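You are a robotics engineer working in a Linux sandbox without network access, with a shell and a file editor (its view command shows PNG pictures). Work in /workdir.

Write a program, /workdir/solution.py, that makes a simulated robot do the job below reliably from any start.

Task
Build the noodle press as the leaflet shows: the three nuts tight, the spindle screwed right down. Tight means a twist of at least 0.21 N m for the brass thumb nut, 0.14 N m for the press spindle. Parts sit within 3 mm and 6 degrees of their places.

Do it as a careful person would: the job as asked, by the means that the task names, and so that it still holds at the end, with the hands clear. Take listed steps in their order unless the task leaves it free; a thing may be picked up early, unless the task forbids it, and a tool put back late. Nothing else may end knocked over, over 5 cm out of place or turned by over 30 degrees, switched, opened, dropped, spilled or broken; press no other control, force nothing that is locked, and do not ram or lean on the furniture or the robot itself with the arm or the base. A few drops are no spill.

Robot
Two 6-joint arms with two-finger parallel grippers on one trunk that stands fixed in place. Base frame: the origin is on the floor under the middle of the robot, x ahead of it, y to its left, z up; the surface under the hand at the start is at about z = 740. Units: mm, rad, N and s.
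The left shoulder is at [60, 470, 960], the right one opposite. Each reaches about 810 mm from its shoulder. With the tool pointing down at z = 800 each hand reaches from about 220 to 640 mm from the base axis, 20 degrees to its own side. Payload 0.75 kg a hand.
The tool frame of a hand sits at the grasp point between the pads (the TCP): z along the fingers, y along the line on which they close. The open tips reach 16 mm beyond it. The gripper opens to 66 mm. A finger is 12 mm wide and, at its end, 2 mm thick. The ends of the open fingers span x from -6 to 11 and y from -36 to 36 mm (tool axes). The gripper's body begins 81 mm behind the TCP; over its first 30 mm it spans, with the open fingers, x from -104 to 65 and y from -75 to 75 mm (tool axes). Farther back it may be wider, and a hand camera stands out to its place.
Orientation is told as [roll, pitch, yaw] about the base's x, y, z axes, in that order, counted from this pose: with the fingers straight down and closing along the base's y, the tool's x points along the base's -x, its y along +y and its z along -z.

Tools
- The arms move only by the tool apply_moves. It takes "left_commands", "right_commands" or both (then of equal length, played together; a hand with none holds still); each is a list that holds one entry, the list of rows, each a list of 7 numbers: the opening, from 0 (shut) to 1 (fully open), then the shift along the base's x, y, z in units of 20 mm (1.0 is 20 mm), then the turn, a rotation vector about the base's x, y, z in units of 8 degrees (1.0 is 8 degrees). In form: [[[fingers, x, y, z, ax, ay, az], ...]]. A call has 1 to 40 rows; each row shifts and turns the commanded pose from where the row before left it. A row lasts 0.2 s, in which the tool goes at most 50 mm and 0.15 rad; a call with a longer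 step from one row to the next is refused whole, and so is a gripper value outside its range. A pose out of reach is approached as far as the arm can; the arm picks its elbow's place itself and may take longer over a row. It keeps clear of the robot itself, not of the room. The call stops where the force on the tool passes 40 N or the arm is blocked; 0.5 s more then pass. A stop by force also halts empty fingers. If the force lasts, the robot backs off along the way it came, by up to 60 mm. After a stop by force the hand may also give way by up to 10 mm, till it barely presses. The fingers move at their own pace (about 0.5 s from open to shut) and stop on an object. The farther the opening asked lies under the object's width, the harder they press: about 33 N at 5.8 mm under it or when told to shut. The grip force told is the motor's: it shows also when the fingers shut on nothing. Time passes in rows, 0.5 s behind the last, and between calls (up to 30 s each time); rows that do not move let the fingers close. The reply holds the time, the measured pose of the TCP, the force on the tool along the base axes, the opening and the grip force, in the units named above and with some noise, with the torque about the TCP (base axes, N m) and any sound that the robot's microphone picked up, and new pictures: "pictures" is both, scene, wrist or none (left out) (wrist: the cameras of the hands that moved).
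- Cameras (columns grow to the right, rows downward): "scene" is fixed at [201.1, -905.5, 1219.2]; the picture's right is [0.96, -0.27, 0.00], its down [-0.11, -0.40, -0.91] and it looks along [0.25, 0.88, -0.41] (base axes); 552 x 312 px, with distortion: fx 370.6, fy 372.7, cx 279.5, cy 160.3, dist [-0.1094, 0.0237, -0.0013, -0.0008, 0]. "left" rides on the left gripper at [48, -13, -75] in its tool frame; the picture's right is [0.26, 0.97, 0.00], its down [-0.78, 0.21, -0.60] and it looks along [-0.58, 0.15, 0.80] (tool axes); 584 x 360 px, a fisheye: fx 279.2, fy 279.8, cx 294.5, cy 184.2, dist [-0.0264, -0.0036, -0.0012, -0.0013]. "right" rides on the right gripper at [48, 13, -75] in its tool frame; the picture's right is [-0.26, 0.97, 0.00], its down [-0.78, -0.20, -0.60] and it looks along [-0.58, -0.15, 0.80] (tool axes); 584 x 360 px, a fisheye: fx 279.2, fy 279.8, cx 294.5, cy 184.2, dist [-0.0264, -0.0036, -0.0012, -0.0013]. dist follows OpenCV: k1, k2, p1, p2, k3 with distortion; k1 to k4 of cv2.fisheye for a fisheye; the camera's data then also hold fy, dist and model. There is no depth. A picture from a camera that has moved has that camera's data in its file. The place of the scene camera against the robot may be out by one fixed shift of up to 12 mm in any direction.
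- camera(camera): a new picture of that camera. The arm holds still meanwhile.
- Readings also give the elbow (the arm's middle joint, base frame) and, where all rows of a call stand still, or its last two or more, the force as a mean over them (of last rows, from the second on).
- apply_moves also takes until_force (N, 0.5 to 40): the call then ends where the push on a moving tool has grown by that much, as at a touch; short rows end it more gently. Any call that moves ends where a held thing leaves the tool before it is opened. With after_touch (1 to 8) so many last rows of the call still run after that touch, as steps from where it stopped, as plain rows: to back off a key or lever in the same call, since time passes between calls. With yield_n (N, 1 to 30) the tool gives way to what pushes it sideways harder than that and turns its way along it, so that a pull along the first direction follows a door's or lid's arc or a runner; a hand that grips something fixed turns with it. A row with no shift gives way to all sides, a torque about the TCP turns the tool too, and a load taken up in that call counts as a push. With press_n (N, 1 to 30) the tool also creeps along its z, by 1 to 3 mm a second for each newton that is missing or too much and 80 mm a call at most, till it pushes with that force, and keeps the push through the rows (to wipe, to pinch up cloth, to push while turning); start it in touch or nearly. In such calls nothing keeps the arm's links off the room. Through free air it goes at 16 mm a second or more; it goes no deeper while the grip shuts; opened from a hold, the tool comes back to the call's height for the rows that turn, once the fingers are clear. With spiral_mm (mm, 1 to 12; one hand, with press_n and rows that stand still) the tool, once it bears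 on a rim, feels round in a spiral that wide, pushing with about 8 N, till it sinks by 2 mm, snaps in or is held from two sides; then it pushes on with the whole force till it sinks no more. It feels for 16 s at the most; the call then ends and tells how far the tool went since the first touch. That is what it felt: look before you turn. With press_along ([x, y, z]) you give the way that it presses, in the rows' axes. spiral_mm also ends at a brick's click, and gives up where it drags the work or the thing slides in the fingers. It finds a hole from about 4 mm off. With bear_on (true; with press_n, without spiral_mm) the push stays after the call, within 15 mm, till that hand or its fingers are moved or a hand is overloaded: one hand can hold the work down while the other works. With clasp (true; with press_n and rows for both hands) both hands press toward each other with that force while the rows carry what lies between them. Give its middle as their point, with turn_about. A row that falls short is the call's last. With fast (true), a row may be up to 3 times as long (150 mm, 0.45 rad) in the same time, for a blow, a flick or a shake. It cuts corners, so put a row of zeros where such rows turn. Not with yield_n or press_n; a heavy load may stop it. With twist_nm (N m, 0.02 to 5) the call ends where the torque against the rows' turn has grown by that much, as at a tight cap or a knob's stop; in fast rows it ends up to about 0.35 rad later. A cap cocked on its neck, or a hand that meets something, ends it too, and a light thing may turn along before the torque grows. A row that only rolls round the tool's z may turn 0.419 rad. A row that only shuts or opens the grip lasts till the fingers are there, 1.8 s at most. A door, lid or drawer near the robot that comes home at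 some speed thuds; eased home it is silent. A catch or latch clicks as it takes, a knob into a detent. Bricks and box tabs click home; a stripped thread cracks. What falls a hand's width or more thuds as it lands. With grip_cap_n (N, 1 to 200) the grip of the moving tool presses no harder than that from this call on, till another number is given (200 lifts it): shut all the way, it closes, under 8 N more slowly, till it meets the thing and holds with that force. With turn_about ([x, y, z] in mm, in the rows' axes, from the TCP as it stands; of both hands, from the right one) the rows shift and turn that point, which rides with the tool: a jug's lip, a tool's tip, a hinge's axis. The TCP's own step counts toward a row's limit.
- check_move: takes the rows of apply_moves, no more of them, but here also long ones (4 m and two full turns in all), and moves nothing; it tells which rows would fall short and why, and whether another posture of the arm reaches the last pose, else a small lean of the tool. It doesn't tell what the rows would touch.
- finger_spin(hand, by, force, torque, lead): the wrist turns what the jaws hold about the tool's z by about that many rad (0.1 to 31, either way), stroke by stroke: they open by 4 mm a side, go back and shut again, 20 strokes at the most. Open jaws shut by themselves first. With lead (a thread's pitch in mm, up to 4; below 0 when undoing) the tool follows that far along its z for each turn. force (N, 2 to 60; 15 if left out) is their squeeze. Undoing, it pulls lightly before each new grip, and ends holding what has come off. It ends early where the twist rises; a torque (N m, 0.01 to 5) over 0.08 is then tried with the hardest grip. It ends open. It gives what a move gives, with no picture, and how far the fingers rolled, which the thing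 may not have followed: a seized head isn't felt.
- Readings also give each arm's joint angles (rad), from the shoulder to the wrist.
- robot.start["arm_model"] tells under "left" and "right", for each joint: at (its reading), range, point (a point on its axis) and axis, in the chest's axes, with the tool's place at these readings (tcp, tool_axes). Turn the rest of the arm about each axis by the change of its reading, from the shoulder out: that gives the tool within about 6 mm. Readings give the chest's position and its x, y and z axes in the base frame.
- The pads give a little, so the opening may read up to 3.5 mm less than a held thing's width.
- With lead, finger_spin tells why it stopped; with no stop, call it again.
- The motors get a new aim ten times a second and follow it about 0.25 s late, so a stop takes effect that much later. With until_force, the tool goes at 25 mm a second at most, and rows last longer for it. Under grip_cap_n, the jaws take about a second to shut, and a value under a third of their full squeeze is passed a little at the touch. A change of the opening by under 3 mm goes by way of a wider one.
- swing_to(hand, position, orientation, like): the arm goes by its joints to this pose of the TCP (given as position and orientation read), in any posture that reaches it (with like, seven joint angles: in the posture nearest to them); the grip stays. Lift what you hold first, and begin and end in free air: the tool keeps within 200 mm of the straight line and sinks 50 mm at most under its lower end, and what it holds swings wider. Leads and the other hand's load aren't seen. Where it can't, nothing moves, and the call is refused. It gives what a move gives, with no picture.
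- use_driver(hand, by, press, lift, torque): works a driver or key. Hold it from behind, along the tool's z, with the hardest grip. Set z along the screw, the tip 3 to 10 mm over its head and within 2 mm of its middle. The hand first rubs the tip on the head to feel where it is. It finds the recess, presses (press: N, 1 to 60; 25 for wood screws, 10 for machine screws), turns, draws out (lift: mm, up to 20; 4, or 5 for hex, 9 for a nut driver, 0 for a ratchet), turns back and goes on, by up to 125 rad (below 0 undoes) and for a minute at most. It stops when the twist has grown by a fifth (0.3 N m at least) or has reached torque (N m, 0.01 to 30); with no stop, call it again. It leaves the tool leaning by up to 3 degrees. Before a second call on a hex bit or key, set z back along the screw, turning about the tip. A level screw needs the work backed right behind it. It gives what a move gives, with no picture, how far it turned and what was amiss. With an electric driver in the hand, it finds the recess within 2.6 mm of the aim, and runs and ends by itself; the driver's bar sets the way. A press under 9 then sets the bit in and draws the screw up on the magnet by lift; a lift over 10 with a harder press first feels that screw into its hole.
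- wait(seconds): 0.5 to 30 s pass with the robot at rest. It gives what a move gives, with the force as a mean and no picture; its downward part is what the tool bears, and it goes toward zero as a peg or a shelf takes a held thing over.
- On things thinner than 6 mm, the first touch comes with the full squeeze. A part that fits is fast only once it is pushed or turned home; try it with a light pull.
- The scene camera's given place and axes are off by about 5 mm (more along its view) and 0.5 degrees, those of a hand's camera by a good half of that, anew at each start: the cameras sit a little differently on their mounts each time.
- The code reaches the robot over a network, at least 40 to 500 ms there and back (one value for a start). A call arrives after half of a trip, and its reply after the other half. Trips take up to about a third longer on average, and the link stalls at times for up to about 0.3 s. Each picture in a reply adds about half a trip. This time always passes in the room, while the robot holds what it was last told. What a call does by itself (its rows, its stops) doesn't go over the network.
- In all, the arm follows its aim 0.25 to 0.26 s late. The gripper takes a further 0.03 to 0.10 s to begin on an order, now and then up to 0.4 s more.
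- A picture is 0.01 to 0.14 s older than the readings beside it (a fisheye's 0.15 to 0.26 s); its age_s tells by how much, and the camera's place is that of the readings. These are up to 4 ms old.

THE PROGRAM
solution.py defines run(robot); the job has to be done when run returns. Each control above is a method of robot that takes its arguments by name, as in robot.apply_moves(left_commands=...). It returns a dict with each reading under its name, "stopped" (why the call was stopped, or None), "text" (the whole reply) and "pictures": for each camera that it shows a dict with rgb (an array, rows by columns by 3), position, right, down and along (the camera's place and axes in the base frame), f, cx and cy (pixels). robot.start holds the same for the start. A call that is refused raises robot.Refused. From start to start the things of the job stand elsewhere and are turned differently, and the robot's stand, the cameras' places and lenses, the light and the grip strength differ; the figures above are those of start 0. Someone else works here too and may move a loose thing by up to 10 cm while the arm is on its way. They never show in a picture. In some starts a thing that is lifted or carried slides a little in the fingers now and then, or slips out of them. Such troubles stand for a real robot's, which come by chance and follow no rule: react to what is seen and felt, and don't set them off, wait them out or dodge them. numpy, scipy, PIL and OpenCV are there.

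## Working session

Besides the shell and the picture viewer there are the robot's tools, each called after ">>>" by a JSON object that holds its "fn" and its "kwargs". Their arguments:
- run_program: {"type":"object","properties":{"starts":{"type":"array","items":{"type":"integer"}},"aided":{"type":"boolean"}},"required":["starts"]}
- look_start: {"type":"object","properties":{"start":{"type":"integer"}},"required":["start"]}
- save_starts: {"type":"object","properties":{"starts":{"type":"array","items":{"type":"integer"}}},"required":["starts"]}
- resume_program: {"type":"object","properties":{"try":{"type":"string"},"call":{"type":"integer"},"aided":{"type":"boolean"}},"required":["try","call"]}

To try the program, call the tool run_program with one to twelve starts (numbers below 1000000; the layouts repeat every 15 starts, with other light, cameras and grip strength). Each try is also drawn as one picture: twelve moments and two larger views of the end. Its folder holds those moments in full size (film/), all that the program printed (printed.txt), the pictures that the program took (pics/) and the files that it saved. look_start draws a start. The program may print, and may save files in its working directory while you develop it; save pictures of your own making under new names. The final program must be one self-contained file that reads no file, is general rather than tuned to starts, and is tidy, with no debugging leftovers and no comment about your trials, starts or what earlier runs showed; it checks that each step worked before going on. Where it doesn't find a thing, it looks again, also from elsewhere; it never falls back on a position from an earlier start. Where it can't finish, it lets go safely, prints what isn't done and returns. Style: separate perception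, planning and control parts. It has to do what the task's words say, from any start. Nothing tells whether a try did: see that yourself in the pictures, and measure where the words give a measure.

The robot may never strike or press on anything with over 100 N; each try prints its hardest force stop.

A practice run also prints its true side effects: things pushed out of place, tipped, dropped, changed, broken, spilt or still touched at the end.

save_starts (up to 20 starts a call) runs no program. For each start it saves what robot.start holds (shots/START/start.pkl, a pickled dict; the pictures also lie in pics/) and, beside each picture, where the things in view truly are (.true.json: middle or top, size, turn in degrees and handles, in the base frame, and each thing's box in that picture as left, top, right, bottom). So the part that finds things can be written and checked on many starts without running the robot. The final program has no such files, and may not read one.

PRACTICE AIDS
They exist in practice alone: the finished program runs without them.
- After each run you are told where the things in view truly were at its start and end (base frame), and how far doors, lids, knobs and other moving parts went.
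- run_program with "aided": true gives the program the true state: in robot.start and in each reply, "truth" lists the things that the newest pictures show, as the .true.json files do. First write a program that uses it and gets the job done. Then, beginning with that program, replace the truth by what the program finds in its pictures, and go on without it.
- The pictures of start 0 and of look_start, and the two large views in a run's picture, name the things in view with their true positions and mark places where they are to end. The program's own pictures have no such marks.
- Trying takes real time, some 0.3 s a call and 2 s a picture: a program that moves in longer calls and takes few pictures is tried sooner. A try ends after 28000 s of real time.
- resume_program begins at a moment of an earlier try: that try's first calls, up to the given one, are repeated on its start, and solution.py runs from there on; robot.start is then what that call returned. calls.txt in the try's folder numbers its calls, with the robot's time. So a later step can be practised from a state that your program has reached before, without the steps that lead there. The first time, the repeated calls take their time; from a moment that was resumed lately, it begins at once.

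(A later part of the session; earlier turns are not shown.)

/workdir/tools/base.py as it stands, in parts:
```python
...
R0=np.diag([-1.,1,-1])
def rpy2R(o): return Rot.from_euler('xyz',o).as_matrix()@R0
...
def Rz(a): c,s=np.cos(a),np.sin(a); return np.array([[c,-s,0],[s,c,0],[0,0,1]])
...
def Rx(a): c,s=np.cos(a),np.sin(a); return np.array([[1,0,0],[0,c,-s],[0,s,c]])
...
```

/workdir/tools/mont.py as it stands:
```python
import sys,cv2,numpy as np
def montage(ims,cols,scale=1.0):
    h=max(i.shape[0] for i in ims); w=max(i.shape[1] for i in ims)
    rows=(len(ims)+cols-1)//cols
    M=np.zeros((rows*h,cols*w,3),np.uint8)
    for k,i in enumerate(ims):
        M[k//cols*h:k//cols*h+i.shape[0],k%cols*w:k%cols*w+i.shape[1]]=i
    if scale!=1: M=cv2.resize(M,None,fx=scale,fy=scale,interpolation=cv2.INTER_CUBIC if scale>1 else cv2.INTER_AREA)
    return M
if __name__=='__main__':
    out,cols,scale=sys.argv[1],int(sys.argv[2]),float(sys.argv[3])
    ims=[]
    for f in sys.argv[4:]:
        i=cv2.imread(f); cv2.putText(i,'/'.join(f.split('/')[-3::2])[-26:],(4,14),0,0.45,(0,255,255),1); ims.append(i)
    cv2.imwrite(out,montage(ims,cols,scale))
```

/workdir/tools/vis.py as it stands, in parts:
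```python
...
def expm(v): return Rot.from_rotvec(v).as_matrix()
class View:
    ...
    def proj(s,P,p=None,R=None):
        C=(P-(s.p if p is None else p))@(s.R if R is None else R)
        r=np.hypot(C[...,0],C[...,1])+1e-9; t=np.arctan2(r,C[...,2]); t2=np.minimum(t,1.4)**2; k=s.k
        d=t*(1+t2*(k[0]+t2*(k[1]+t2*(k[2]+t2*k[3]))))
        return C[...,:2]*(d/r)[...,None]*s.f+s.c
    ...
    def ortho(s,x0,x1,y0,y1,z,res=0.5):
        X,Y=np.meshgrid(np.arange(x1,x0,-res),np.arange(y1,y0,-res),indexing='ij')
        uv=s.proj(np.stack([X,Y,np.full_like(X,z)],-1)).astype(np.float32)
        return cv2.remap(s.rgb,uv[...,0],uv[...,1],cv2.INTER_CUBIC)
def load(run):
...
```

View /workdir/view/a.png

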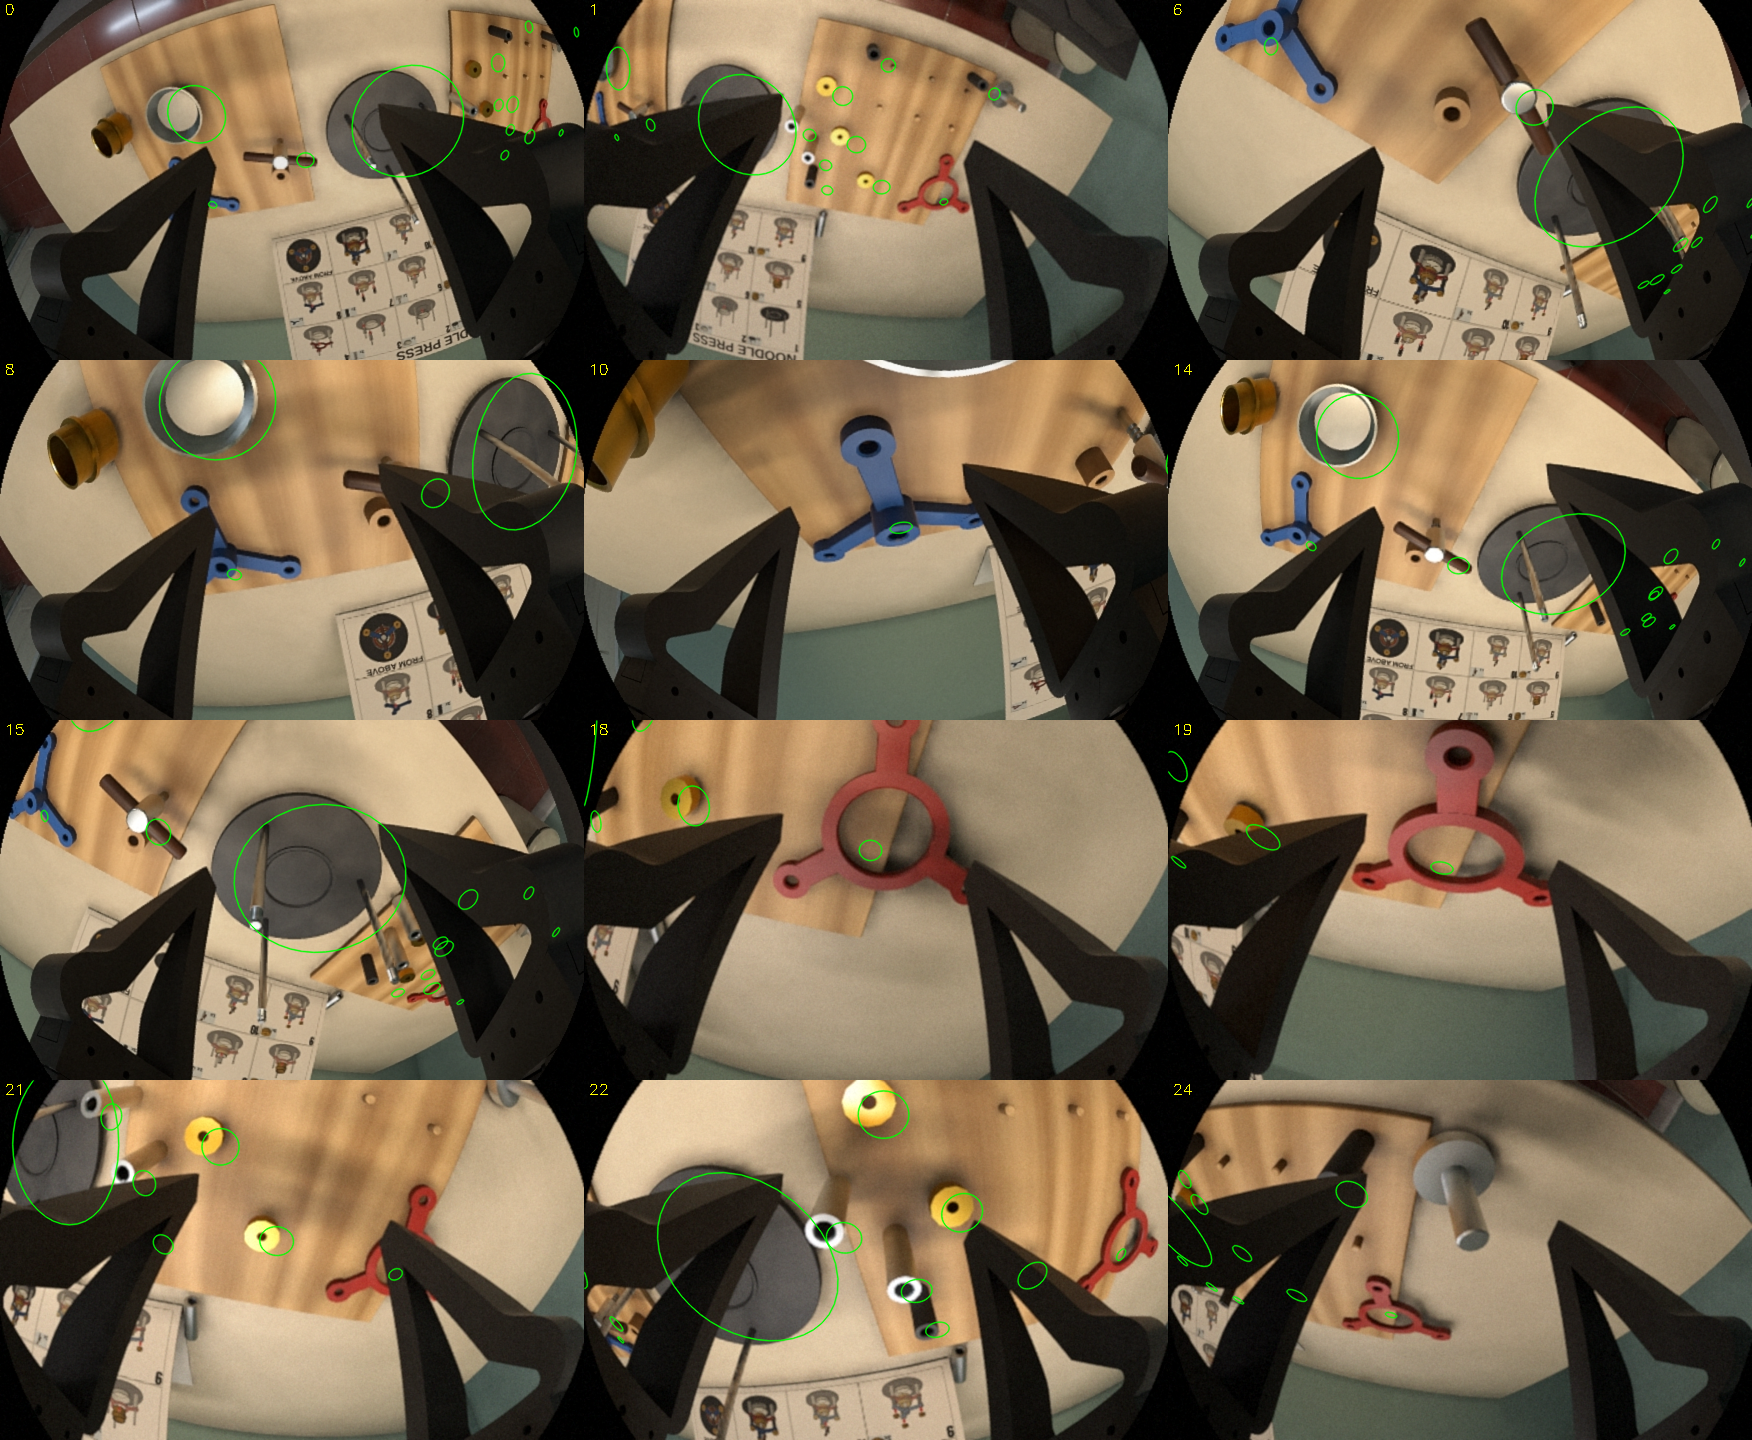

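```bash
cd /workdir; cat > /tmp/t.py <<'E'
exec(open('tools/vis.py').read())
V=load('runs/004_start0')
seen={}
for v in V:
    for t in v.truth: seen[t['name']]=t
for k,t in seen.items(): print(t)
import json,glob
seen={}
for f in glob.glob('shots/*/pics/*.true.json'):
    for t in json.load(open(f))['things']: seen.setdefault(t['name'],set()).add(tuple(t['size']))
print(seen)
P='runs/004_start0/pics/'
def crop(f,x,y,w,h,s=4):
    i=cv2.imread(P+f)[y:y+h,x:x+w]; i=(255*(i/255.)**0.7).astype(np.uint8); return cv2.resize(i,None,fx=s,fy=s,interpolation=cv2.INTER_CUBIC)
exec(open('tools/mont.py').read().split('if __name__')[0])
cv2.imwrite('view/a.png',montage([crop('048_right.png',210,95,160,130),crop('069_right.png',170,0,160,130),crop('062_right.png',220,60,160,130),crop('088_left.png',220,45,160,130),crop('055_right.png',230,50,160,130),crop('067_right.png',220,110,160,130)],3))
E
python3 /tmp/t.py
```

```text
{'name': 'iron press foot', 'centre': [475.0, 5.0, 814.0], 'size': [190.0, 190.0, 149.0], 'yaw': -89.0, 'tilt': 0, 'foot_top_z': [740.0, 889.0]}
{'name': 'catch dish', 'centre': [375.0, -298.0, 761.0], 'size': [89.0, 89.0, 23.0], 'yaw': 93.0, 'tilt': 0, 'foot_top_z': [750.0, 773.0]}
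{'name': 'long steel sleeve', 'centre': [665.0, 204.0, 749.0], 'size': [18.0, 18.0, 60.0], 'yaw': 90.0, 'tilt': 90, 'foot_top_z': [737.0, 760.0]}
{'name': 'short black sleeve', 'centre': [535.0, 169.0, 772.0], 'size': [18.0, 18.0, 45.0], 'yaw': -28.0, 'tilt': 0, 'foot_top_z': [750.0, 795.0]}
{'name': 'red cup holder', 'centre': [542.0, 387.0, 754.0], 'size': [148.0, 130.0, 8.0], 'yaw': -138.0, 'tilt': 0, 'foot_top_z': [750.0, 758.0]}
{'name': 'brass noodle cup', 'centre': [370.0, -415.0, 773.0], 'size': [66.0, 66.0, 50.0], 'yaw': 146.0, 'tilt': 21, 'foot_top_z': [733.0, 813.0]}
{'name': 'piston', 'centre': [317.0, 432.0, 776.0], 'size': [48.0, 48.0, 62.0], 'yaw': -110.0, 'tilt': 14, 'foot_top_z': [738.0, 813.0]}
{'name': 'blue bridge', 'centre': [540.0, -346.0, 762.0], 'size': [148.0, 130.0, 24.0], 'yaw': -147.0, 'tilt': 0, 'foot_top_z': [750.0, 774.0]}
{'name': 'brass thumb nut', 'centre': [384.0, 163.0, 757.0], 'size': [29.0, 29.0, 15.0], 'yaw': 104.0, 'tilt': 0, 'foot_top_z': [750.0, 765.0]}
{'name': 'press spindle', 'centre': [462.0, -161.0, 782.0], 'size': [22.0, 100.0, 64.0], 'yaw': 161.0, 'tilt': 0, 'foot_top_z': [750.0, 814.0]}
{'name': 'press parts board', 'centre': [455.0, 267.0, 751.0], 'size': [280.0, 330.0, 22.0], 'yaw': -90.0, 'tilt': 0, 'foot_top_z': [740.0, 762.0]}
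{'iron press foot': {(190.0, 190.0, 149.0)}, 'catch dish': {(89.0, 89.0, 23.0)}, 'long steel sleeve': {(18.0, 18.0, 60.0)}, 'short black sleeve': {(18.0, 18.0, 45.0)}, 'red cup holder': {(148.0, 130.0, 8.0)}, 'brass noodle cup': {(66.0, 66.0, 50.0)}, 'piston': {(48.0, 48.0, 62.0)}, 'blue bridge': {(148.0, 130.0, 24.0)}, 'brass thumb nut': {(29.0, 29.0, 15.0)}, 'press spindle': {(22.0, 100.0, 64.0)}}
```

View /workdir/view/a.png

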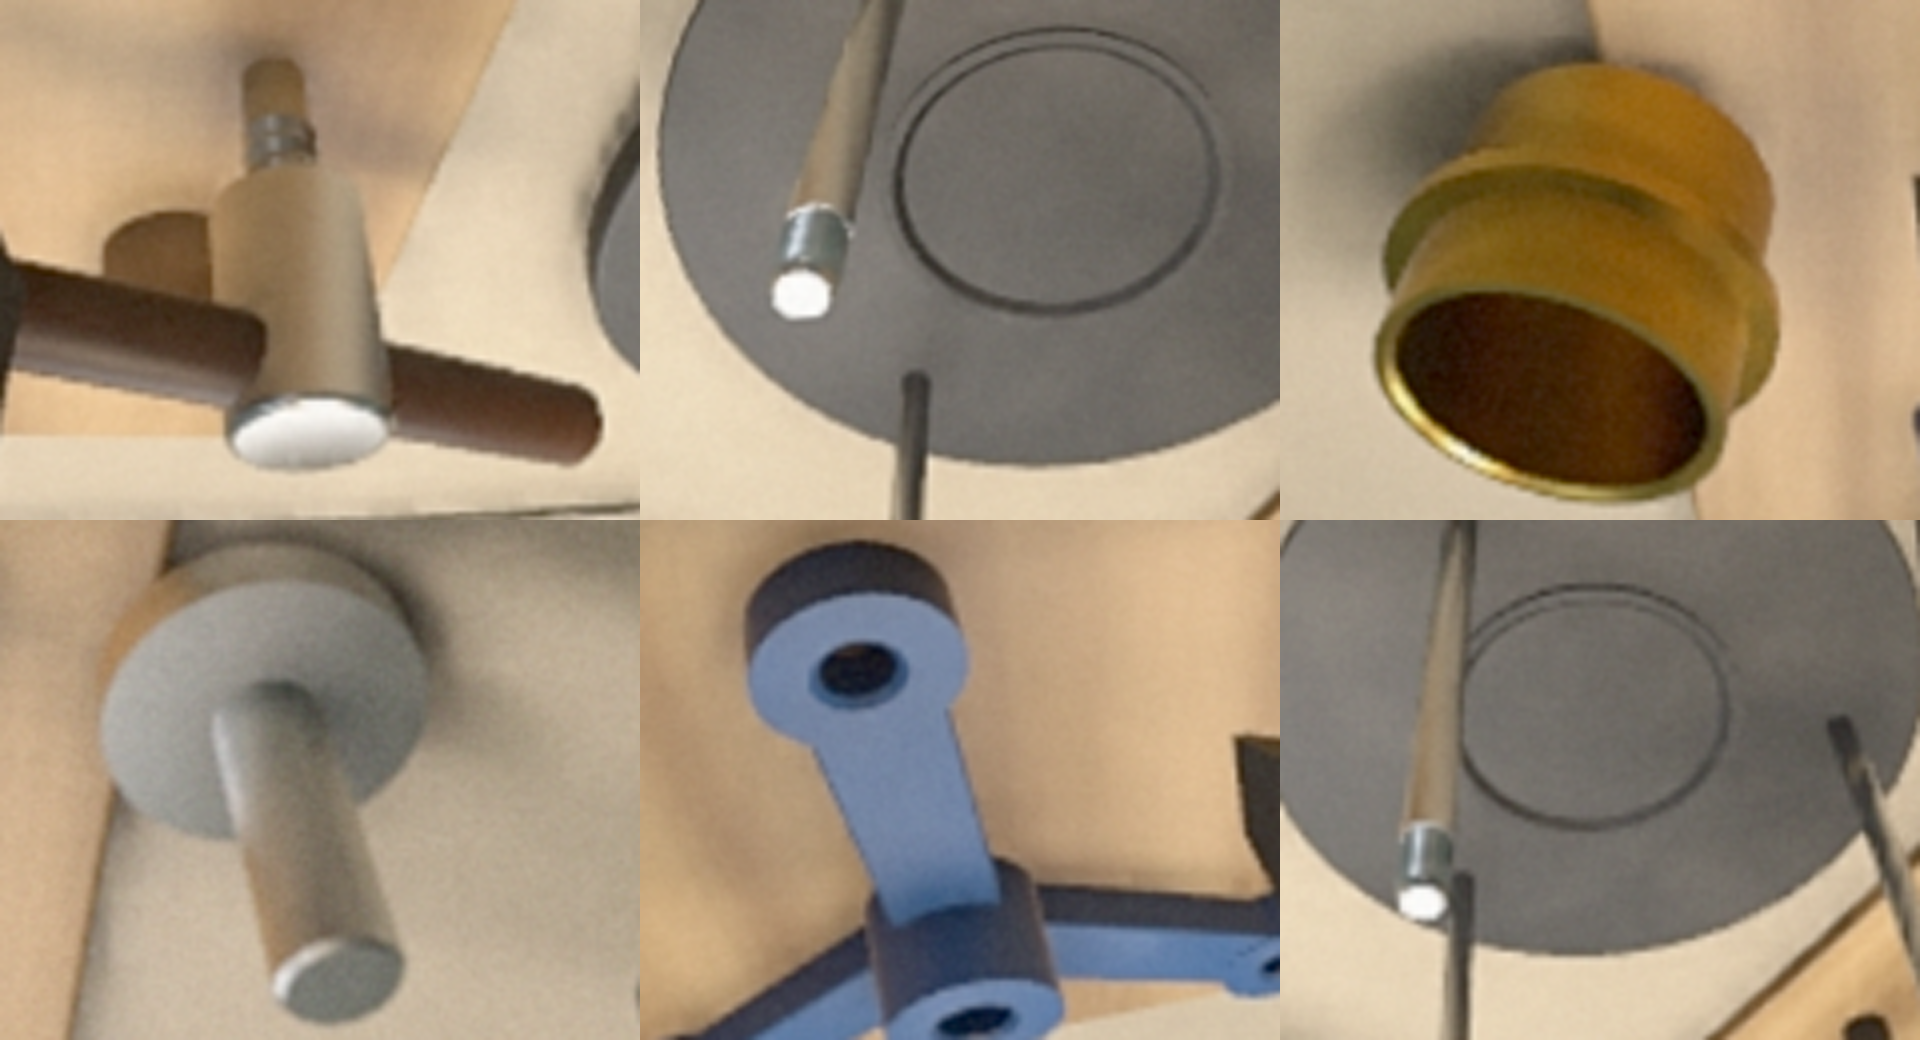

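```bash
cd /workdir; cat > tools/shapes.py <<'E'
exec(open('/workdir/tools/vis.py').read())
I3=np.eye(3)
class Cyl:
    def __init__(s,r,z0,z1,bore=0,r1=None,bore1=None,at=(0,0,0),R=I3,n=24,m=6,rims='abcd',zb=None):
        s.r0,s.r1,s.z0,s.z1=r,(r if r1 is None else r1),z0,z1
        s.b0,s.b1=bore,(bore if bore1 is None else bore1); s.at=np.array(at,float); s.R=R; s.n=n; s.m=m; s.rims=rims
        s.zb=z0 if zb is None else zb
    def edges(s,eye):
        e=(eye-s.at)@s.R; a=(np.arange(s.n)+.5)*2*np.pi/s.n
        U=np.stack([np.cos(a),np.sin(a),0*a],1); W=np.stack([-np.sin(a),np.cos(a),0*a],1); P=[];T=[]
        for k,r,z in (('a',s.r0,s.z0),('b',s.r1,s.z1),('c',s.b0,s.zb),('d',s.b1,s.z1)):
            if k in s.rims and r>0: P.append(U*r+[0,0,z]); T.append(W)
        if s.m:
            k=(s.r1-s.r0)/(s.z1-s.z0); d=np.hypot(e[0],e[1]); c=np.clip((s.r0+k*(e[2]-s.z0))/d,-1,1)
            f=(np.arange(s.m)+.5)/s.m
            for sg in (1,-1):
                t=np.arctan2(e[1],e[0])+sg*np.arccos(c); u=np.array([np.cos(t),np.sin(t),0])
                A=u*s.r0+[0,0,s.z0];B=u*s.r1+[0,0,s.z1]
                P.append(A+f[:,None]*(B-A)+(1e4 if abs(c)>=1 else 0)); T.append(np.tile((B-A)/np.linalg.norm(B-A),(s.m,1)))
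        return np.vstack(P)@s.R.T+s.at,np.vstack(T)@s.R.T
    @staticmethod
    def span(o,d,r0,r1,z0,z1,lo,hi):
        k=(r1-r0)/(z1-z0); ro=r0+k*(o[:,2]-z0); kd=k*d[:,2]
        a=d[:,0]**2+d[:,1]**2-kd**2; b=o[:,0]*d[:,0]+o[:,1]*d[:,1]-ro*kd; c=o[:,0]**2+o[:,1]**2-ro**2
        a=np.where(abs(a)<1e-9,1e-9,a); D=b*b-a*c; q=np.sqrt(np.maximum(D,0)); t1=(-b-q)/a; t2=(-b+q)/a
        l=np.where(a>0,t1,np.where(kd>0,t1,-np.inf)); h=np.where(a>0,t2,np.where(kd>0,np.inf,t2))
        return np.maximum(l,lo),np.where(D<0,-np.inf,np.minimum(h,hi))
    def hides(s,P,eye,eps=0.15):
        o=(P-s.at)@s.R; d=(eye-s.at)@s.R-o; L=np.linalg.norm(d,axis=1); d=d/L[:,None]
        dz=np.where(abs(d[:,2])<1e-9,1e-9,d[:,2]); ta=(s.z0+eps-o[:,2])/dz; tb=(s.z1-eps-o[:,2])/dz
        lo=np.maximum(np.minimum(ta,tb),0); hi=np.minimum(np.maximum(ta,tb),L)
        l,h=s.span(o,d,s.r0-eps,s.r1-eps,s.z0,s.z1,lo,hi); hit=h>l
        if s.b1>0:
            l2,h2=s.span(o,d,s.b0+eps,s.b1+eps,s.zb,s.z1,l,h); hit&=~((l2<=l)&(h2>=h))
        return hit
class Bar:
    def __init__(s,lo,hi,R=I3,n=(6,0,0)):
        s.lo=np.array(lo,float); s.hi=np.array(hi,float); s.R=R; s.n=n
    def edges(s,eye):
        P=[];T=[]
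        for ax,n in enumerate(s.n):
            if not n: continue
            f=(np.arange(n)+.5)/n; o=[i for i in range(3) if i!=ax]
            for u in (s.lo,s.hi):
                for w in (s.lo,s.hi):
                    p=np.zeros((n,3)); p[:,ax]=s.lo[ax]+f*(s.hi[ax]-s.lo[ax]); p[:,o[0]]=u[o[0]]; p[:,o[1]]=w[o[1]]
                    P.append(p); T.append(np.tile(I3[ax],(n,1)))
        return np.vstack(P)@s.R.T,np.vstack(T)@s.R.T
    def hides(s,P,eye,eps=0.15):
        o=P@s.R; d=eye@s.R-o; d=np.where(abs(d)<1e-9,1e-9,d); a=(s.lo+eps-o)/d; b=(s.hi-eps-o)/d
        return np.minimum(np.maximum(a,b).min(1),1)>np.maximum(np.minimum(a,b).max(1),0)
D0=dict(fr=95,fh=12,fri=35,fro=38,frh=3,R=72,rod=4,tip=3.2,top=149,
 d0=34,d1=44.5,dh=23,di1=42.5,di0=32,dzb=2, sr=9,sb=5,
 hri=28.5,hro=37,hw=8,he=12,hb=5, bhub=15,bhb=6,bw=8,bh=10,be=12,beh=12,bb=5.5,
 cr=28,cb=25,cf=33,cf0=26,cf1=30, pr=24,ph=10,ps=8, nr=14.2,nb=4,nh=14.6,
 xs=5,xz=32,xr=10.5,xh=6,xhz=54,xl=50, lx=165,ly=140,bz=10, rx=150,ry=150)
ANG=np.radians([90,210,330])
def shape(name,D):
    g=type('D',(),D)
    ears=[(g.R*np.cos(a),g.R*np.sin(a),0) for a in ANG]
    if name=='iron press foot':
        return [Cyl(g.fr,0,g.fh,n=90,m=0),Cyl(g.fro,g.fh,g.fh+g.frh,g.fri,n=30,m=0,rims='d')]+[Cyl(g.rod,g.fh,g.top-1,at=e,n=8,m=14,rims='a') for e in ears]+[Cyl(g.tip,g.top-1,g.top,at=e,n=10,m=0,rims='b') for e in ears]
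    if name=='catch dish': return [Cyl(g.d0,0,g.dh,g.di0,g.d1,g.di1,n=48,m=3,zb=g.dzb)]
    if name=='long steel sleeve': return [Cyl(g.sr,0,60,g.sb,n=16,m=8)]
    if name=='short black sleeve': return [Cyl(g.sr,0,45,g.sb,n=16,m=8)]
    if name=='red cup holder': return [Cyl(g.hro,0,8,g.hri,n=48,m=0)]+[Cyl(g.he,0,8,g.hb,at=e,n=16,m=0) for e in ears]+[Bar((g.hro-2,-g.hw,0),(g.R-g.he+3,g.hw,8),Rz(a)) for a in ANG]
    if name=='blue bridge': return [Cyl(g.bhub,0,24,g.bhb,n=20,m=3)]+[Cyl(g.be,0,g.beh,g.bb,at=e,n=16,m=2) for e in ears]+[Bar((g.bhub-3,-g.bw,0),(g.R-g.be+3,g.bw,g.bh),Rz(a),(8,0,0)) for a in ANG]
    if name=='brass noodle cup': return [Cyl(g.cr,0,50,g.cb,n=40,m=10,rims='abd'),Cyl(g.cf,g.cf0,g.cf1,g.cr,n=40,m=1,rims='ab')]
    if name=='piston': return [Cyl(g.pr,0,g.ph,n=36,m=2),Cyl(g.ps,g.ph,62,n=16,m=8)]
    if name=='brass thumb nut': return [Cyl(g.nr,0,g.nh,g.nb,n=20,m=2)]
    if name=='press spindle': return [Cyl(g.xs,0,g.xz,n=10,m=5),Cyl(g.xr,g.xz,64,n=20,m=5),Cyl(g.xh,-g.xl,g.xl,at=(0,0,g.xhz),R=Rx(np.pi/2),n=10,m=16)]
    if name=='lboard': return [Bar((-g.lx,-g.ly,0),(g.lx,g.ly,g.bz),n=(30,30,0))]
    if name=='rboard': return [Bar((-g.rx,-g.ry,0),(g.rx,g.ry,g.bz),n=(30,30,0))]
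class Obj:
    def __init__(s,name,p,R): s.name=name; s.p=np.array(p,float); s.R=R
    def edges(s,eye,D):
        e=(eye-s.p)@s.R; E=[x.edges(e) for x in shape(s.name,D)]
        return np.vstack([a for a,b in E])@s.R.T+s.p,np.vstack([b for a,b in E])@s.R.T
    def hides(s,P,eye,D):
        e=(eye-s.p)@s.R; Q=(P-s.p)@s.R; h=np.zeros(len(P),bool)
        for x in shape(s.name,D): h|=x.hides(Q,e)
        return h
def from_truth(t):
    R=Rz(np.radians(t['yaw'])); c=np.array(t['centre']); p=c-[0,0,t['size'][2]/2]
    if t['name'] in('red cup holder','blue bridge'): p=p-R@[0,18,0]
    if t['tilt']==0: p[2]=t['foot_top_z'][0]
    return Obj(t['name'],p,R)
def finger_mask(v):
    m=np.zeros(v.rgb.shape[:2],np.uint8)
    A=np.array([(0,145),(205,82),(210,125),(150,240),(105,360),(0,360)]); B=np.array([(385,130),(584,235),(584,360),(400,360),(365,165)])
    for P in (A,B):
        if v.hand=='right': P=np.array([589,0])+P*[-1,1]
        cv2.fillPoly(m,[P.astype(np.int32)],1)
    y,x=np.mgrid[:360,:584]; m[np.hypot(x-292,y-180)>284]=1; m[:3]=m[-3:]=1
    return m
def normals(v,P,T):
    u=v.proj(P); t=v.proj(P+T*0.1)-u; L=np.linalg.norm(t,axis=1)+1e-9; t/=L[:,None]
    return u,np.stack([-t[:,1],t[:,0]],1),t
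def profile(v,u,n,t,L,step=0.5):
    s=np.arange(-L-1,L+1.01,step); out=0
    for w in (-1.2,0,1.2):
        q=(u[:,None]+n[:,None]*s[None,:,None]+t[:,None]*w).astype(np.float32)
        out=out+cv2.remap(v.img,q[...,0],q[...,1],cv2.INTER_CUBIC,borderMode=cv2.BORDER_REPLICATE)/3
    g=np.linalg.norm(out[:,2:]-out[:,:-2],axis=2)/(2*step)
    return s[1:-1],g
def nearest_edge(v,u,n,t,L,sig,g0=4.):
    s,g=profile(v,u,n,t,L); pk=(g[:,1:-1]>=g[:,2:])&(g[:,1:-1]>g[:,:-2]); gi=g[:,1:-1]; si=s[1:-1]
    sc=np.where(pk,gi/(gi+4*g0)*np.exp(-.5*(si/sig)**2),0); j=sc.argmax(1); i=np.arange(len(u))
    a,b,c=g[i,j],g[i,j+1],g[i,j+2]; off=0.5*(a-c)/np.minimum(a-2*b+c,-1e-6)*0.5
    w=np.where(sc[i,j]>0,b*b/(b*b+(2*g0)**2),0)
    return si[j]+np.clip(off,-.5,.5),w
def inside(v,u):
    if not hasattr(v,'mask'): v.mask=finger_mask(v)
    k=np.round(u).astype(int); ok=(k[:,0]>=0)&(k[:,0]<584)&(k[:,1]>=0)&(k[:,1]<360)
    ok[ok]=v.mask[k[ok,1],k[ok,0]]==0
    return ok
def visible(v,o,objs,D):
    P,T=o.edges(v.p,D); ok=inside(v,v.proj(P))&(P[:,2]<2000)
    for b in objs:
        if ok.any() and (b is o or 'board' not in b.name): ok[ok]=~b.hides(P[ok],v.p,D)
    return P,T,ok
def overlay(v,objs,D,sc=1):
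    im=cv2.resize(v.rgb[...,::-1],None,fx=sc,fy=sc,interpolation=cv2.INTER_CUBIC).copy()
    for o in objs:
        P,T,ok=visible(v,o,objs,D)
        for q in (v.proj(P[ok])+.5)*sc-.5: cv2.circle(im,(int(q[0]*8),int(q[1]*8)),6,(0,255,0),-1,cv2.LINE_AA,3)
    return im
exec(open('/workdir/tools/mont.py').read().split('if __name__')[0])
E
cat > /tmp/t.py <<'E'
exec(open('tools/shapes.py').read())
V=load('runs/004_start0'); D=dict(D0)
objs=[from_truth(t) for t in V[0].truth if t['tilt']==0]
def tool(v): return np.array(v.read[v.hand+'_position']),rpy2R(v.read[v.hand+'_orientation'])
def apply(v,x):
    p,R=tool(v); dR=expm(R@x[:3]); v.R=dR@v.R0; v.p=p+dR@(v.p0-p)+R@x[3:]
for h in ['left','right']:
    W=[v for v in V if v.hand==h]
    pts=[]
    for v in W:
        a=[visible(v,o,[o],D) for o in objs]
        P=np.vstack([p[k] for p,t,k in a]);T=np.vstack([t[k] for p,t,k in a])
        b=cv2.GaussianBlur(v.img,(0,0),1.); gx=cv2.Sobel(b,-1,1,0)/8; gy=cv2.Sobel(b,-1,0,1)/8
        J=np.stack([(gx*gx-gy*gy).sum(2),2*(gx*gy).sum(2)],-1)/((gx*gx+gy*gy).sum(2)+100)[...,None]
        J[v.mask>0]=0
        pts.append((P,T,J))
    def score(x,JJ):
        s=0
        for v,(P,T,_),J in zip(W,pts,JJ):
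            if not len(P): continue
            apply(v,x); u,n,t=normals(v,P,T); j=cv2.remap(J,u[None,:,0].astype(np.float32),u[None,:,1].astype(np.float32),1)[0]
            s+=(j[:,0]*(n[:,0]**2-n[:,1]**2)+j[:,1]*2*n[:,0]*n[:,1]).sum()
        return s
    JJ=[cv2.GaussianBlur(J,(0,0),4) for _,_,J in pts]
    g=np.radians(np.arange(-6,6.1,1.5)); best=max(((score(np.array([a,b,c,0,0,0]),JJ),a,b,c) for a in g for b in g for c in g))
    x=np.array([*best[1:],0,0,0])
    from scipy.optimize import minimize
    S=np.array([.01]*3+[2]*3)
    for bl in (4,2,1):
        JJ=[cv2.GaussianBlur(J,(0,0),bl) for _,_,J in pts]
        r=minimize(lambda y:-score(y*S,JJ),x/S,method='Powell',options=dict(xtol=.05,ftol=1e-3)); x=r.x*S
        print(h,bl,r.fun,np.degrees(x[:3]).round(2),x[3:].round(1))
    for v in W: apply(v,x)
pickle.dump([(v.p,v.R) for v in V],open('view/cam0.pkl','wb'))
cv2.imwrite('view/a.png',montage([overlay(V[i],objs,D) for i in [0,1,6,8,10,14,15,18,22]],3))
E
time python3 /tmp/t.py
```

```text
left 4 -762.075390350288 [-2.18  0.5  -1.29] [-6.7  6.2  7.4]
left 2 -1044.9074267140666 [-1.96  1.2  -1.18] [-7.4  6.6  6.9]
left 1 -1228.5439227542004 [-1.85  1.46 -1.23] [-7.5  6.7  6.7]
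right 4 -1151.6288400641388 [-2.03 -4.14 -3.21] [ 0.6  6.8 -0.9]
right 2 -1493.9791382951503 [-1.79 -4.21 -3.26] [ 0.5  8.2 -0.8]
right 1 -1699.916551457727 [-1.58 -3.78 -3.06] [-1.3 10.6 -2.5]
real	0m6.249s
user	0m5.994s
sys	0m0.288s
```

View /workdir/view/a.png

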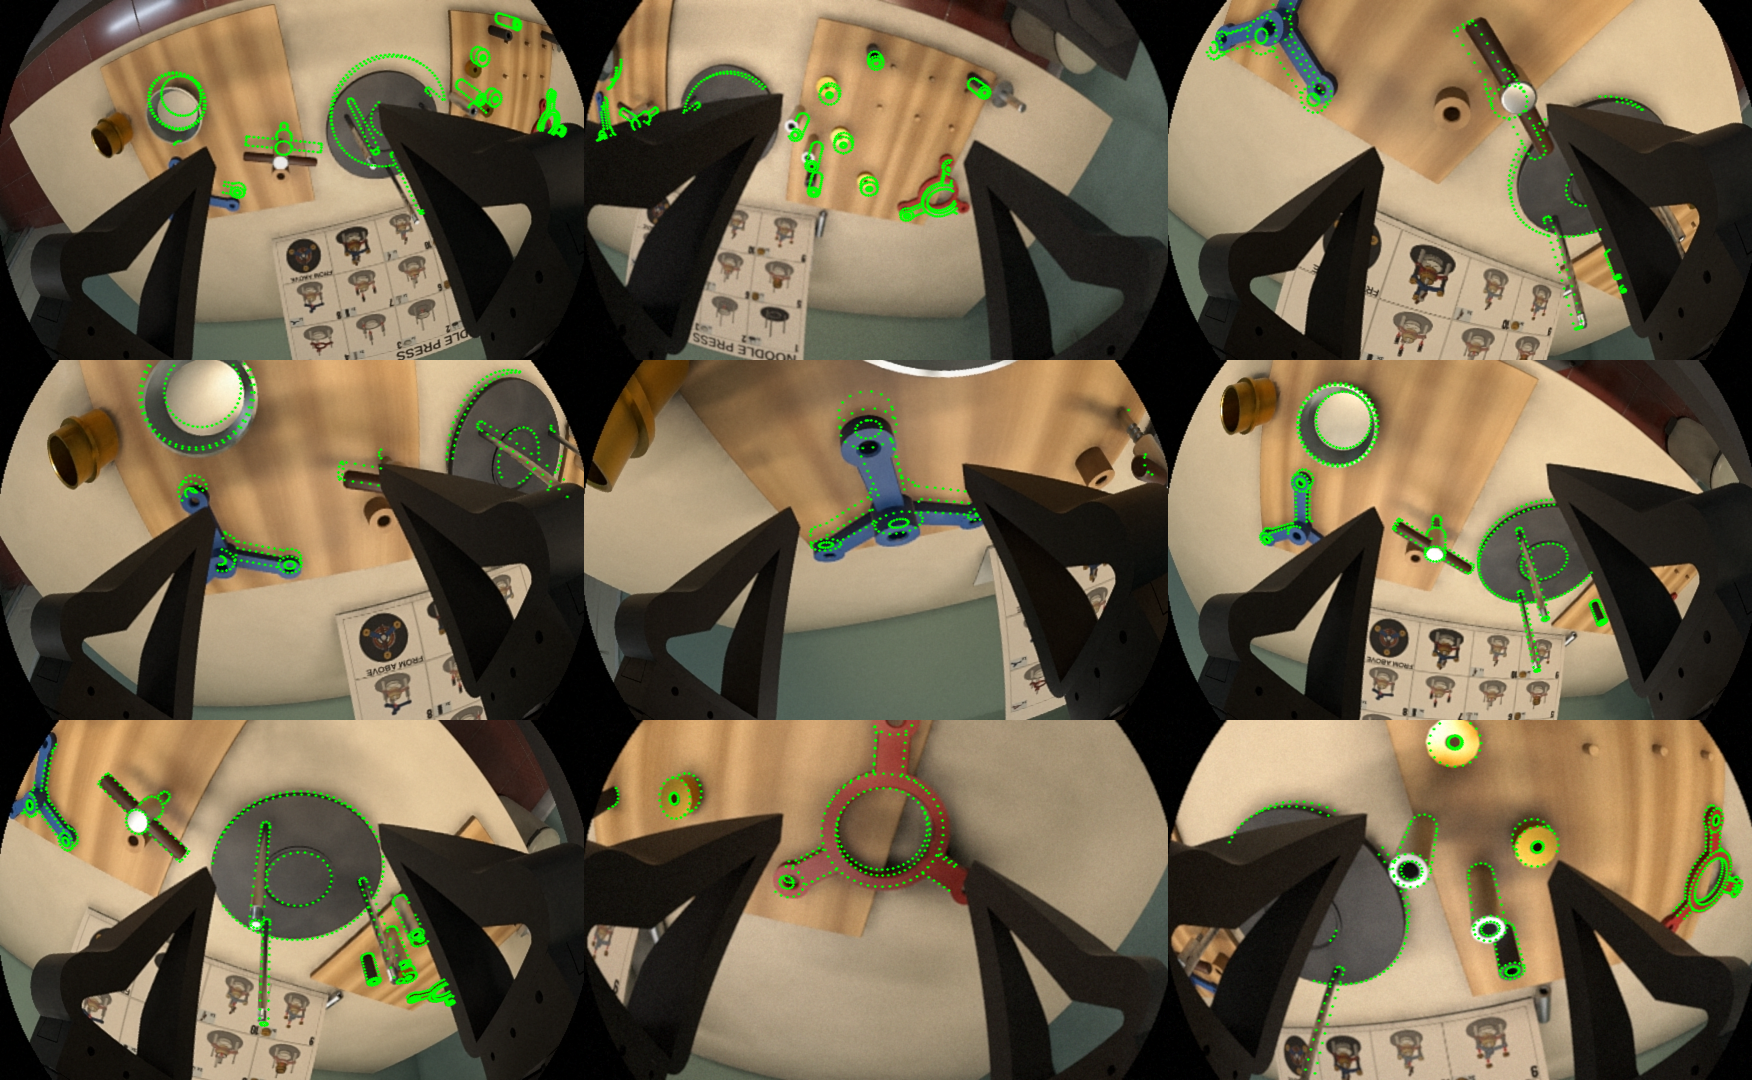

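```bash
cd /workdir; cat > tools/ba.py <<'E'
exec(open('/workdir/tools/shapes.py').read())
from scipy.optimize import minimize
import scipy.sparse as sp
def tool(v): return np.array(v.read[v.hand+'_position']),rpy2R(v.read[v.hand+'_orientation'])
def orient(v):
    if not hasattr(v,'J'):
        inside(v,np.zeros((1,2)))
        b=cv2.GaussianBlur(v.img,(0,0),1.); gx=cv2.Sobel(b,-1,1,0)/8; gy=cv2.Sobel(b,-1,0,1)/8
        J=np.stack([(gx*gx-gy*gy).sum(2),2*(gx*gy).sum(2)],-1)/((gx*gx+gy*gy).sum(2)+100)[...,None]; J[v.mask>0]=0; v.J=J
    return v.J
def coarse(v,objs,D,span=24,blurs=(2.5,1.2)):
    a=[visible(v,o,[o],D) for o in objs]
    P=np.vstack([p[k] for p,t,k in a]);T=np.vstack([t[k] for p,t,k in a])
    if len(P)<30: return
    u,n,t=normals(v,P,T); w=np.minimum(np.linalg.norm(v.proj(P+T)-u,axis=1),2)
    def sc(u,n,J):
        j=cv2.remap(J,u[...,0].astype(np.float32),u[...,1].astype(np.float32),1)
        return ((j[...,0]*(n[:,0]**2-n[:,1]**2)+j[...,1]*2*n[:,0]*n[:,1])*w).sum(-1)
    J=cv2.GaussianBlur(orient(v),(0,0),2.5); g=np.arange(-span,span+1,2.); S=np.array([(a,b) for a in g for b in g])
    s=S[sc(u[None]+S[:,None],n,J).argmax()]
    v.R=v.R@expm([s[1]/280,-s[0]/280,0]); p0,R0_=v.p,v.R; c=np.median(P,0)
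    def put(y):
        dR=expm(y[:3]*0.01); v.R=dR@R0_; v.p=c+dR@(p0-c)+y[3:]*2
    y=np.zeros(6)
    for bl in blurs:
        J=cv2.GaussianBlur(orient(v),(0,0),bl)
        def f(y):
            put(y); return -sc(v.proj(P)[None],n,J)[0]+0.5*(y@y)
        y=minimize(f,y,method='Powell',options=dict(xtol=.05,ftol=1e-3)).x
    put(y)
def dproj(v,P,n):
    u=v.proj(P); return np.stack([((v.proj(P+0.01*I3[i])-u)*n).sum(1)/0.01 for i in range(3)],1)
def bundle(V,objs,D,keys,sig,free_tilt=(),prior=0.3):
    nv,no,nk=len(V),len(objs),len(keys); N=6*nv+6*no+nk; H=np.zeros((N,N)); b=np.zeros(N); res=[]
    dep={o.name:[] for o in objs}
    for o in objs:
        if not dep[o.name]:
            e=np.array([100,50,1000.]); P0=o.edges(e,D)[0]
            dep[o.name]=[k for k in keys if np.abs(o.edges(e,{**D,k:D[k]+.1})[0]-P0).max()>1e-6]
    for i,v in enumerate(V):
        v.stat=[0,0]
        for j,o in enumerate(objs):
            P,T,ok=visible(v,o,objs,D)
            if ok.sum()<5: continue
            Pk=P[ok]; u,n,t=normals(v,Pk,T[ok]); d,w=nearest_edge(v,u,n,t,max(2,int(2.5*sig+.5)),sig)
            px=280/np.linalg.norm(Pk-v.p,axis=1)
            w=w/(1+(d/(0.6*sig))**2)/0.5**2*np.minimum(px,1)**2; G=dproj(v,Pk,n); res.append(d[w>.5]); v.stat[0]+=(w>1).sum(); v.stat[1]+=len(w)
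            A=[-np.cross(Pk-v.p,G),-G,np.cross(Pk-o.p,G),G]; idx=list(range(6*i,6*i+6))+list(range(6*nv+6*j,6*nv+6*j+6))
            for k in dep[o.name]:
                A.append((((o.edges(v.p,{**D,k:D[k]+.01})[0][ok]-Pk)/.01)*G).sum(1)[:,None]); idx.append(6*nv+6*no+keys.index(k))
            A=np.hstack(A); H[np.ix_(idx,idx)]+=A.T@(A*w[:,None]); b[idx]+=A.T@(w*d)
    dg=np.concatenate([np.tile([1/.02**2]*3+[1/5.**2]*3,nv),np.zeros(6*no),np.full(nk,1/2.**2)])
    for j,o in enumerate(objs):
        k=6*nv+6*j
        if o.name in free_tilt: dg[k:k+6]=[100,100,100,.1,.1,.1]; continue
        dg[k:k+6]=[1e10,1e10,100,.01,.01,1e6]
        if hasattr(o,'p0'): dg[k+3:k+5]=1/prior**2; b[k+3:k+5]+=(o.p0-o.p)[:2]/prior**2
    x=np.linalg.solve(H+np.diag(dg),b)
    for i,v in enumerate(V):
        v.R=expm(x[6*i:6*i+3])@v.R; v.p=v.p+x[6*i+3:6*i+6]; v.H=H[6*i:6*i+6,6*i:6*i+6]
    for j,o in enumerate(objs): k=6*nv+6*j; o.R=expm(x[k:k+3])@o.R; o.p=o.p+x[k+3:k+6]
    for k,dx in zip(keys,x[6*nv+6*no:]): D[k]+=dx
    return np.std(np.concatenate(res))
def err(v):
    p,R=tool(v); dR=v.R@v.R0.T
    return np.degrees(R.T@Rot.from_matrix(dR).as_rotvec()), v.p+dR@(p-v.p0)-p
E
cat > /tmp/t.py <<'E'
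exec(open('tools/ba.py').read())
V=load('runs/004_start0'); D=dict(D0)
for v,(p,R) in zip(V,pickle.load(open('view/cam0.pkl','rb'))): v.p,v.R=p,R
objs=[from_truth(t) for t in V[0].truth if t['tilt']==0]
for o in objs:
    if o.name not in ('red cup holder','blue bridge'): o.p0=o.p.copy()
for v in V: coarse(v,objs,D)
use=[0,1,5,6,7,8,9,11,12,14,15,16,17,18,20,21,22,23,25]
for s in (2,1.5): print(bundle([V[i] for i in use],objs,D,[],s))
pickle.dump(([(v.p,v.R) for v in V],objs,D),open('view/cam1.pkl','wb'))
for i in use: print(i,V[i].stat,*[x.round(1) for x in err(V[i])])
O=[V[0].ortho(220,720,-600,0,750,1),V[17].ortho(220,720,-600,0,750,1),V[1].ortho(220,720,-50,550,750,1)]
for o in O:
    o[::50]=0; o[:,::50]=0
cv2.imwrite('view/a.png',montage([o[...,::-1] for o in O],3))
E
time python3 /tmp/t.py
```

```text
0.9216802617695248
0.7612199330178844
0 [np.int64(405), 785] [-3.8 -2.  -3.7] [-9.5  7.2  2.8]
1 [np.int64(317), 920] [-2.5  0.2 -2. ] [10.4  9.3 -4.9]
5 [np.int64(430), 543] [-1.1 -4.  -3.3] [-5.2  5.4  3.6]
6 [np.int64(299), 377] [ 0.3 -3.8 -2.9] [-3.5  6.   3.6]
7 [np.int64(338), 421] [-2.2 -3.1 -2.4] [-8.2  8.6  6.4]
8 [np.int64(300), 369] [-2.6 -2.9 -3. ] [-4.2  6.4  3.2]
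9 [np.int64(126), 170] [ 0.9 -3.9 -2.2] [-1.3  4.9  1.4]
11 [np.int64(335), 411] [-2.5 -3.3 -2.7] [-3.3  5.3  1.7]
12 [np.int64(238), 285] [-0.8 -4.5 -2.1] [-3.7  2.8  1.6]
14 [np.int64(444), 616] [-1.7 -3.6 -3. ] [-6.8  8.6  3.8]
15 [np.int64(571), 892] [-1.1 -4.1 -3.4] [-8.6  7.9  3.2]
16 [np.int64(384), 502] [-1.1 -4.3 -3.1] [-9.2  6.7  7.4]
17 [np.int64(464), 675] [-1.6 -3.7 -3.2] [-7.4  8.7  3.9]
18 [np.int64(186), 290] [ 0.7  0.4 -0.6] [  7.5  10.9 -12.1]
20 [np.int64(127), 193] [-2.1  1.2 -1.1] [ 8.8  6.9 -6.9]
21 [np.int64(337), 424] [-2.2  0.8 -1.5] [ 8.2  8.2 -6.5]
22 [np.int64(505), 625] [-2.   1.4 -1.6] [10.   3.5 -7.5]
23 [np.int64(292), 428] [-2.   1.6 -1.2] [ 6.7  6.5 -5.7]
25 [np.int64(395), 563] [-2.   1.2 -1.7] [ 5.5  6.4 -5.9]
real	0m3.022s
user	0m2.965s
sys	0m0.275s
```

View /workdir/view/a.png

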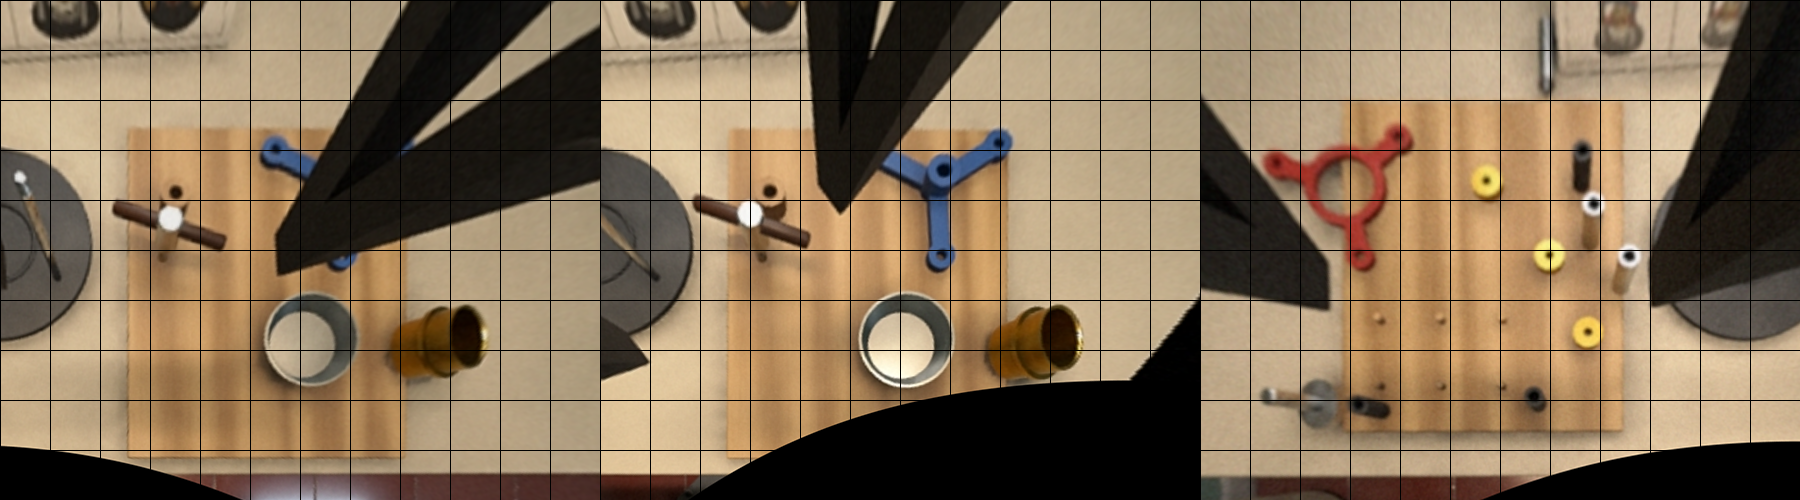

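```bash
cd /workdir; cat > /tmp/t.py <<'E'
exec(open('tools/ba.py').read())
V=load('runs/004_start0')
cams,objs,D=pickle.load(open('view/cam1.pkl','rb'))
for v,(p,R) in zip(V,cams): v.p,v.R=p,R
D.update(rx=165,ry=140)
lb=Obj('lboard',[455,267,740],I3); lb.p0=lb.p.copy()
objs+=[lb,Obj('rboard',[427,-267,740],I3)]
R=Rx(np.radians(21)); objs.append(Obj('brass noodle cup',np.array([370,-415,773])-R@[0,0,25],R))
R=Rx(np.radians(-14)); objs.append(Obj('piston',np.array([317,432,776])-R@[0,0,31],R))
for i in [9,10,13,18,19,20,24,26,27,4]: coarse(V[i],objs,D)
use=[0,1]+list(range(4,28)); W=[V[i] for i in use]
keys=[k for k in D if k not in('top','fr','lx','ly','rx','ry','bz','fro','dh','xl','cf','pr','dzb')]
ft=('brass noodle cup','piston')
for s in (3,2,2): print(bundle(W,objs,D,[],s,ft))
for s in (3,2,2,1.5,1.5,1,1,1): print(bundle(W,objs,D,keys,s,ft))
print({k:round(float(D[k]),1) for k in keys})
for o in objs: print(o.name,o.p.round(1),np.degrees(Rot.from_matrix(o.R).as_euler('xyz')).round(1))
pickle.dump(([(v.p,v.R) for v in V],objs,D),open('view/cam2.pkl','wb'))
for i in use: print(i,V[i].hand,[int(x) for x in V[i].stat],*[x.round(1) for x in err(V[i])],V[i].q.round(2))
cv2.imwrite('view/a.png',montage([overlay(V[i],objs,D,3)[y:y+480,x:x+640] for i,x,y in [(7,560,250),(10,620,100),(13,560,150),(19,560,0),(24,560,100),(11,520,50)]],3))
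E
time python3 /tmp/t.py
```

```text
Traceback (most recent call last):
  File "/tmp/t.py", line 10, in <module>
    for i in [9,10,13,18,19,20,24,26,27,4]: coarse(V[i],objs,D)
                                                   ~^^^
IndexError: list index out of range

real	0m0.963s
user	0m0.996s
sys	0m0.159s
```

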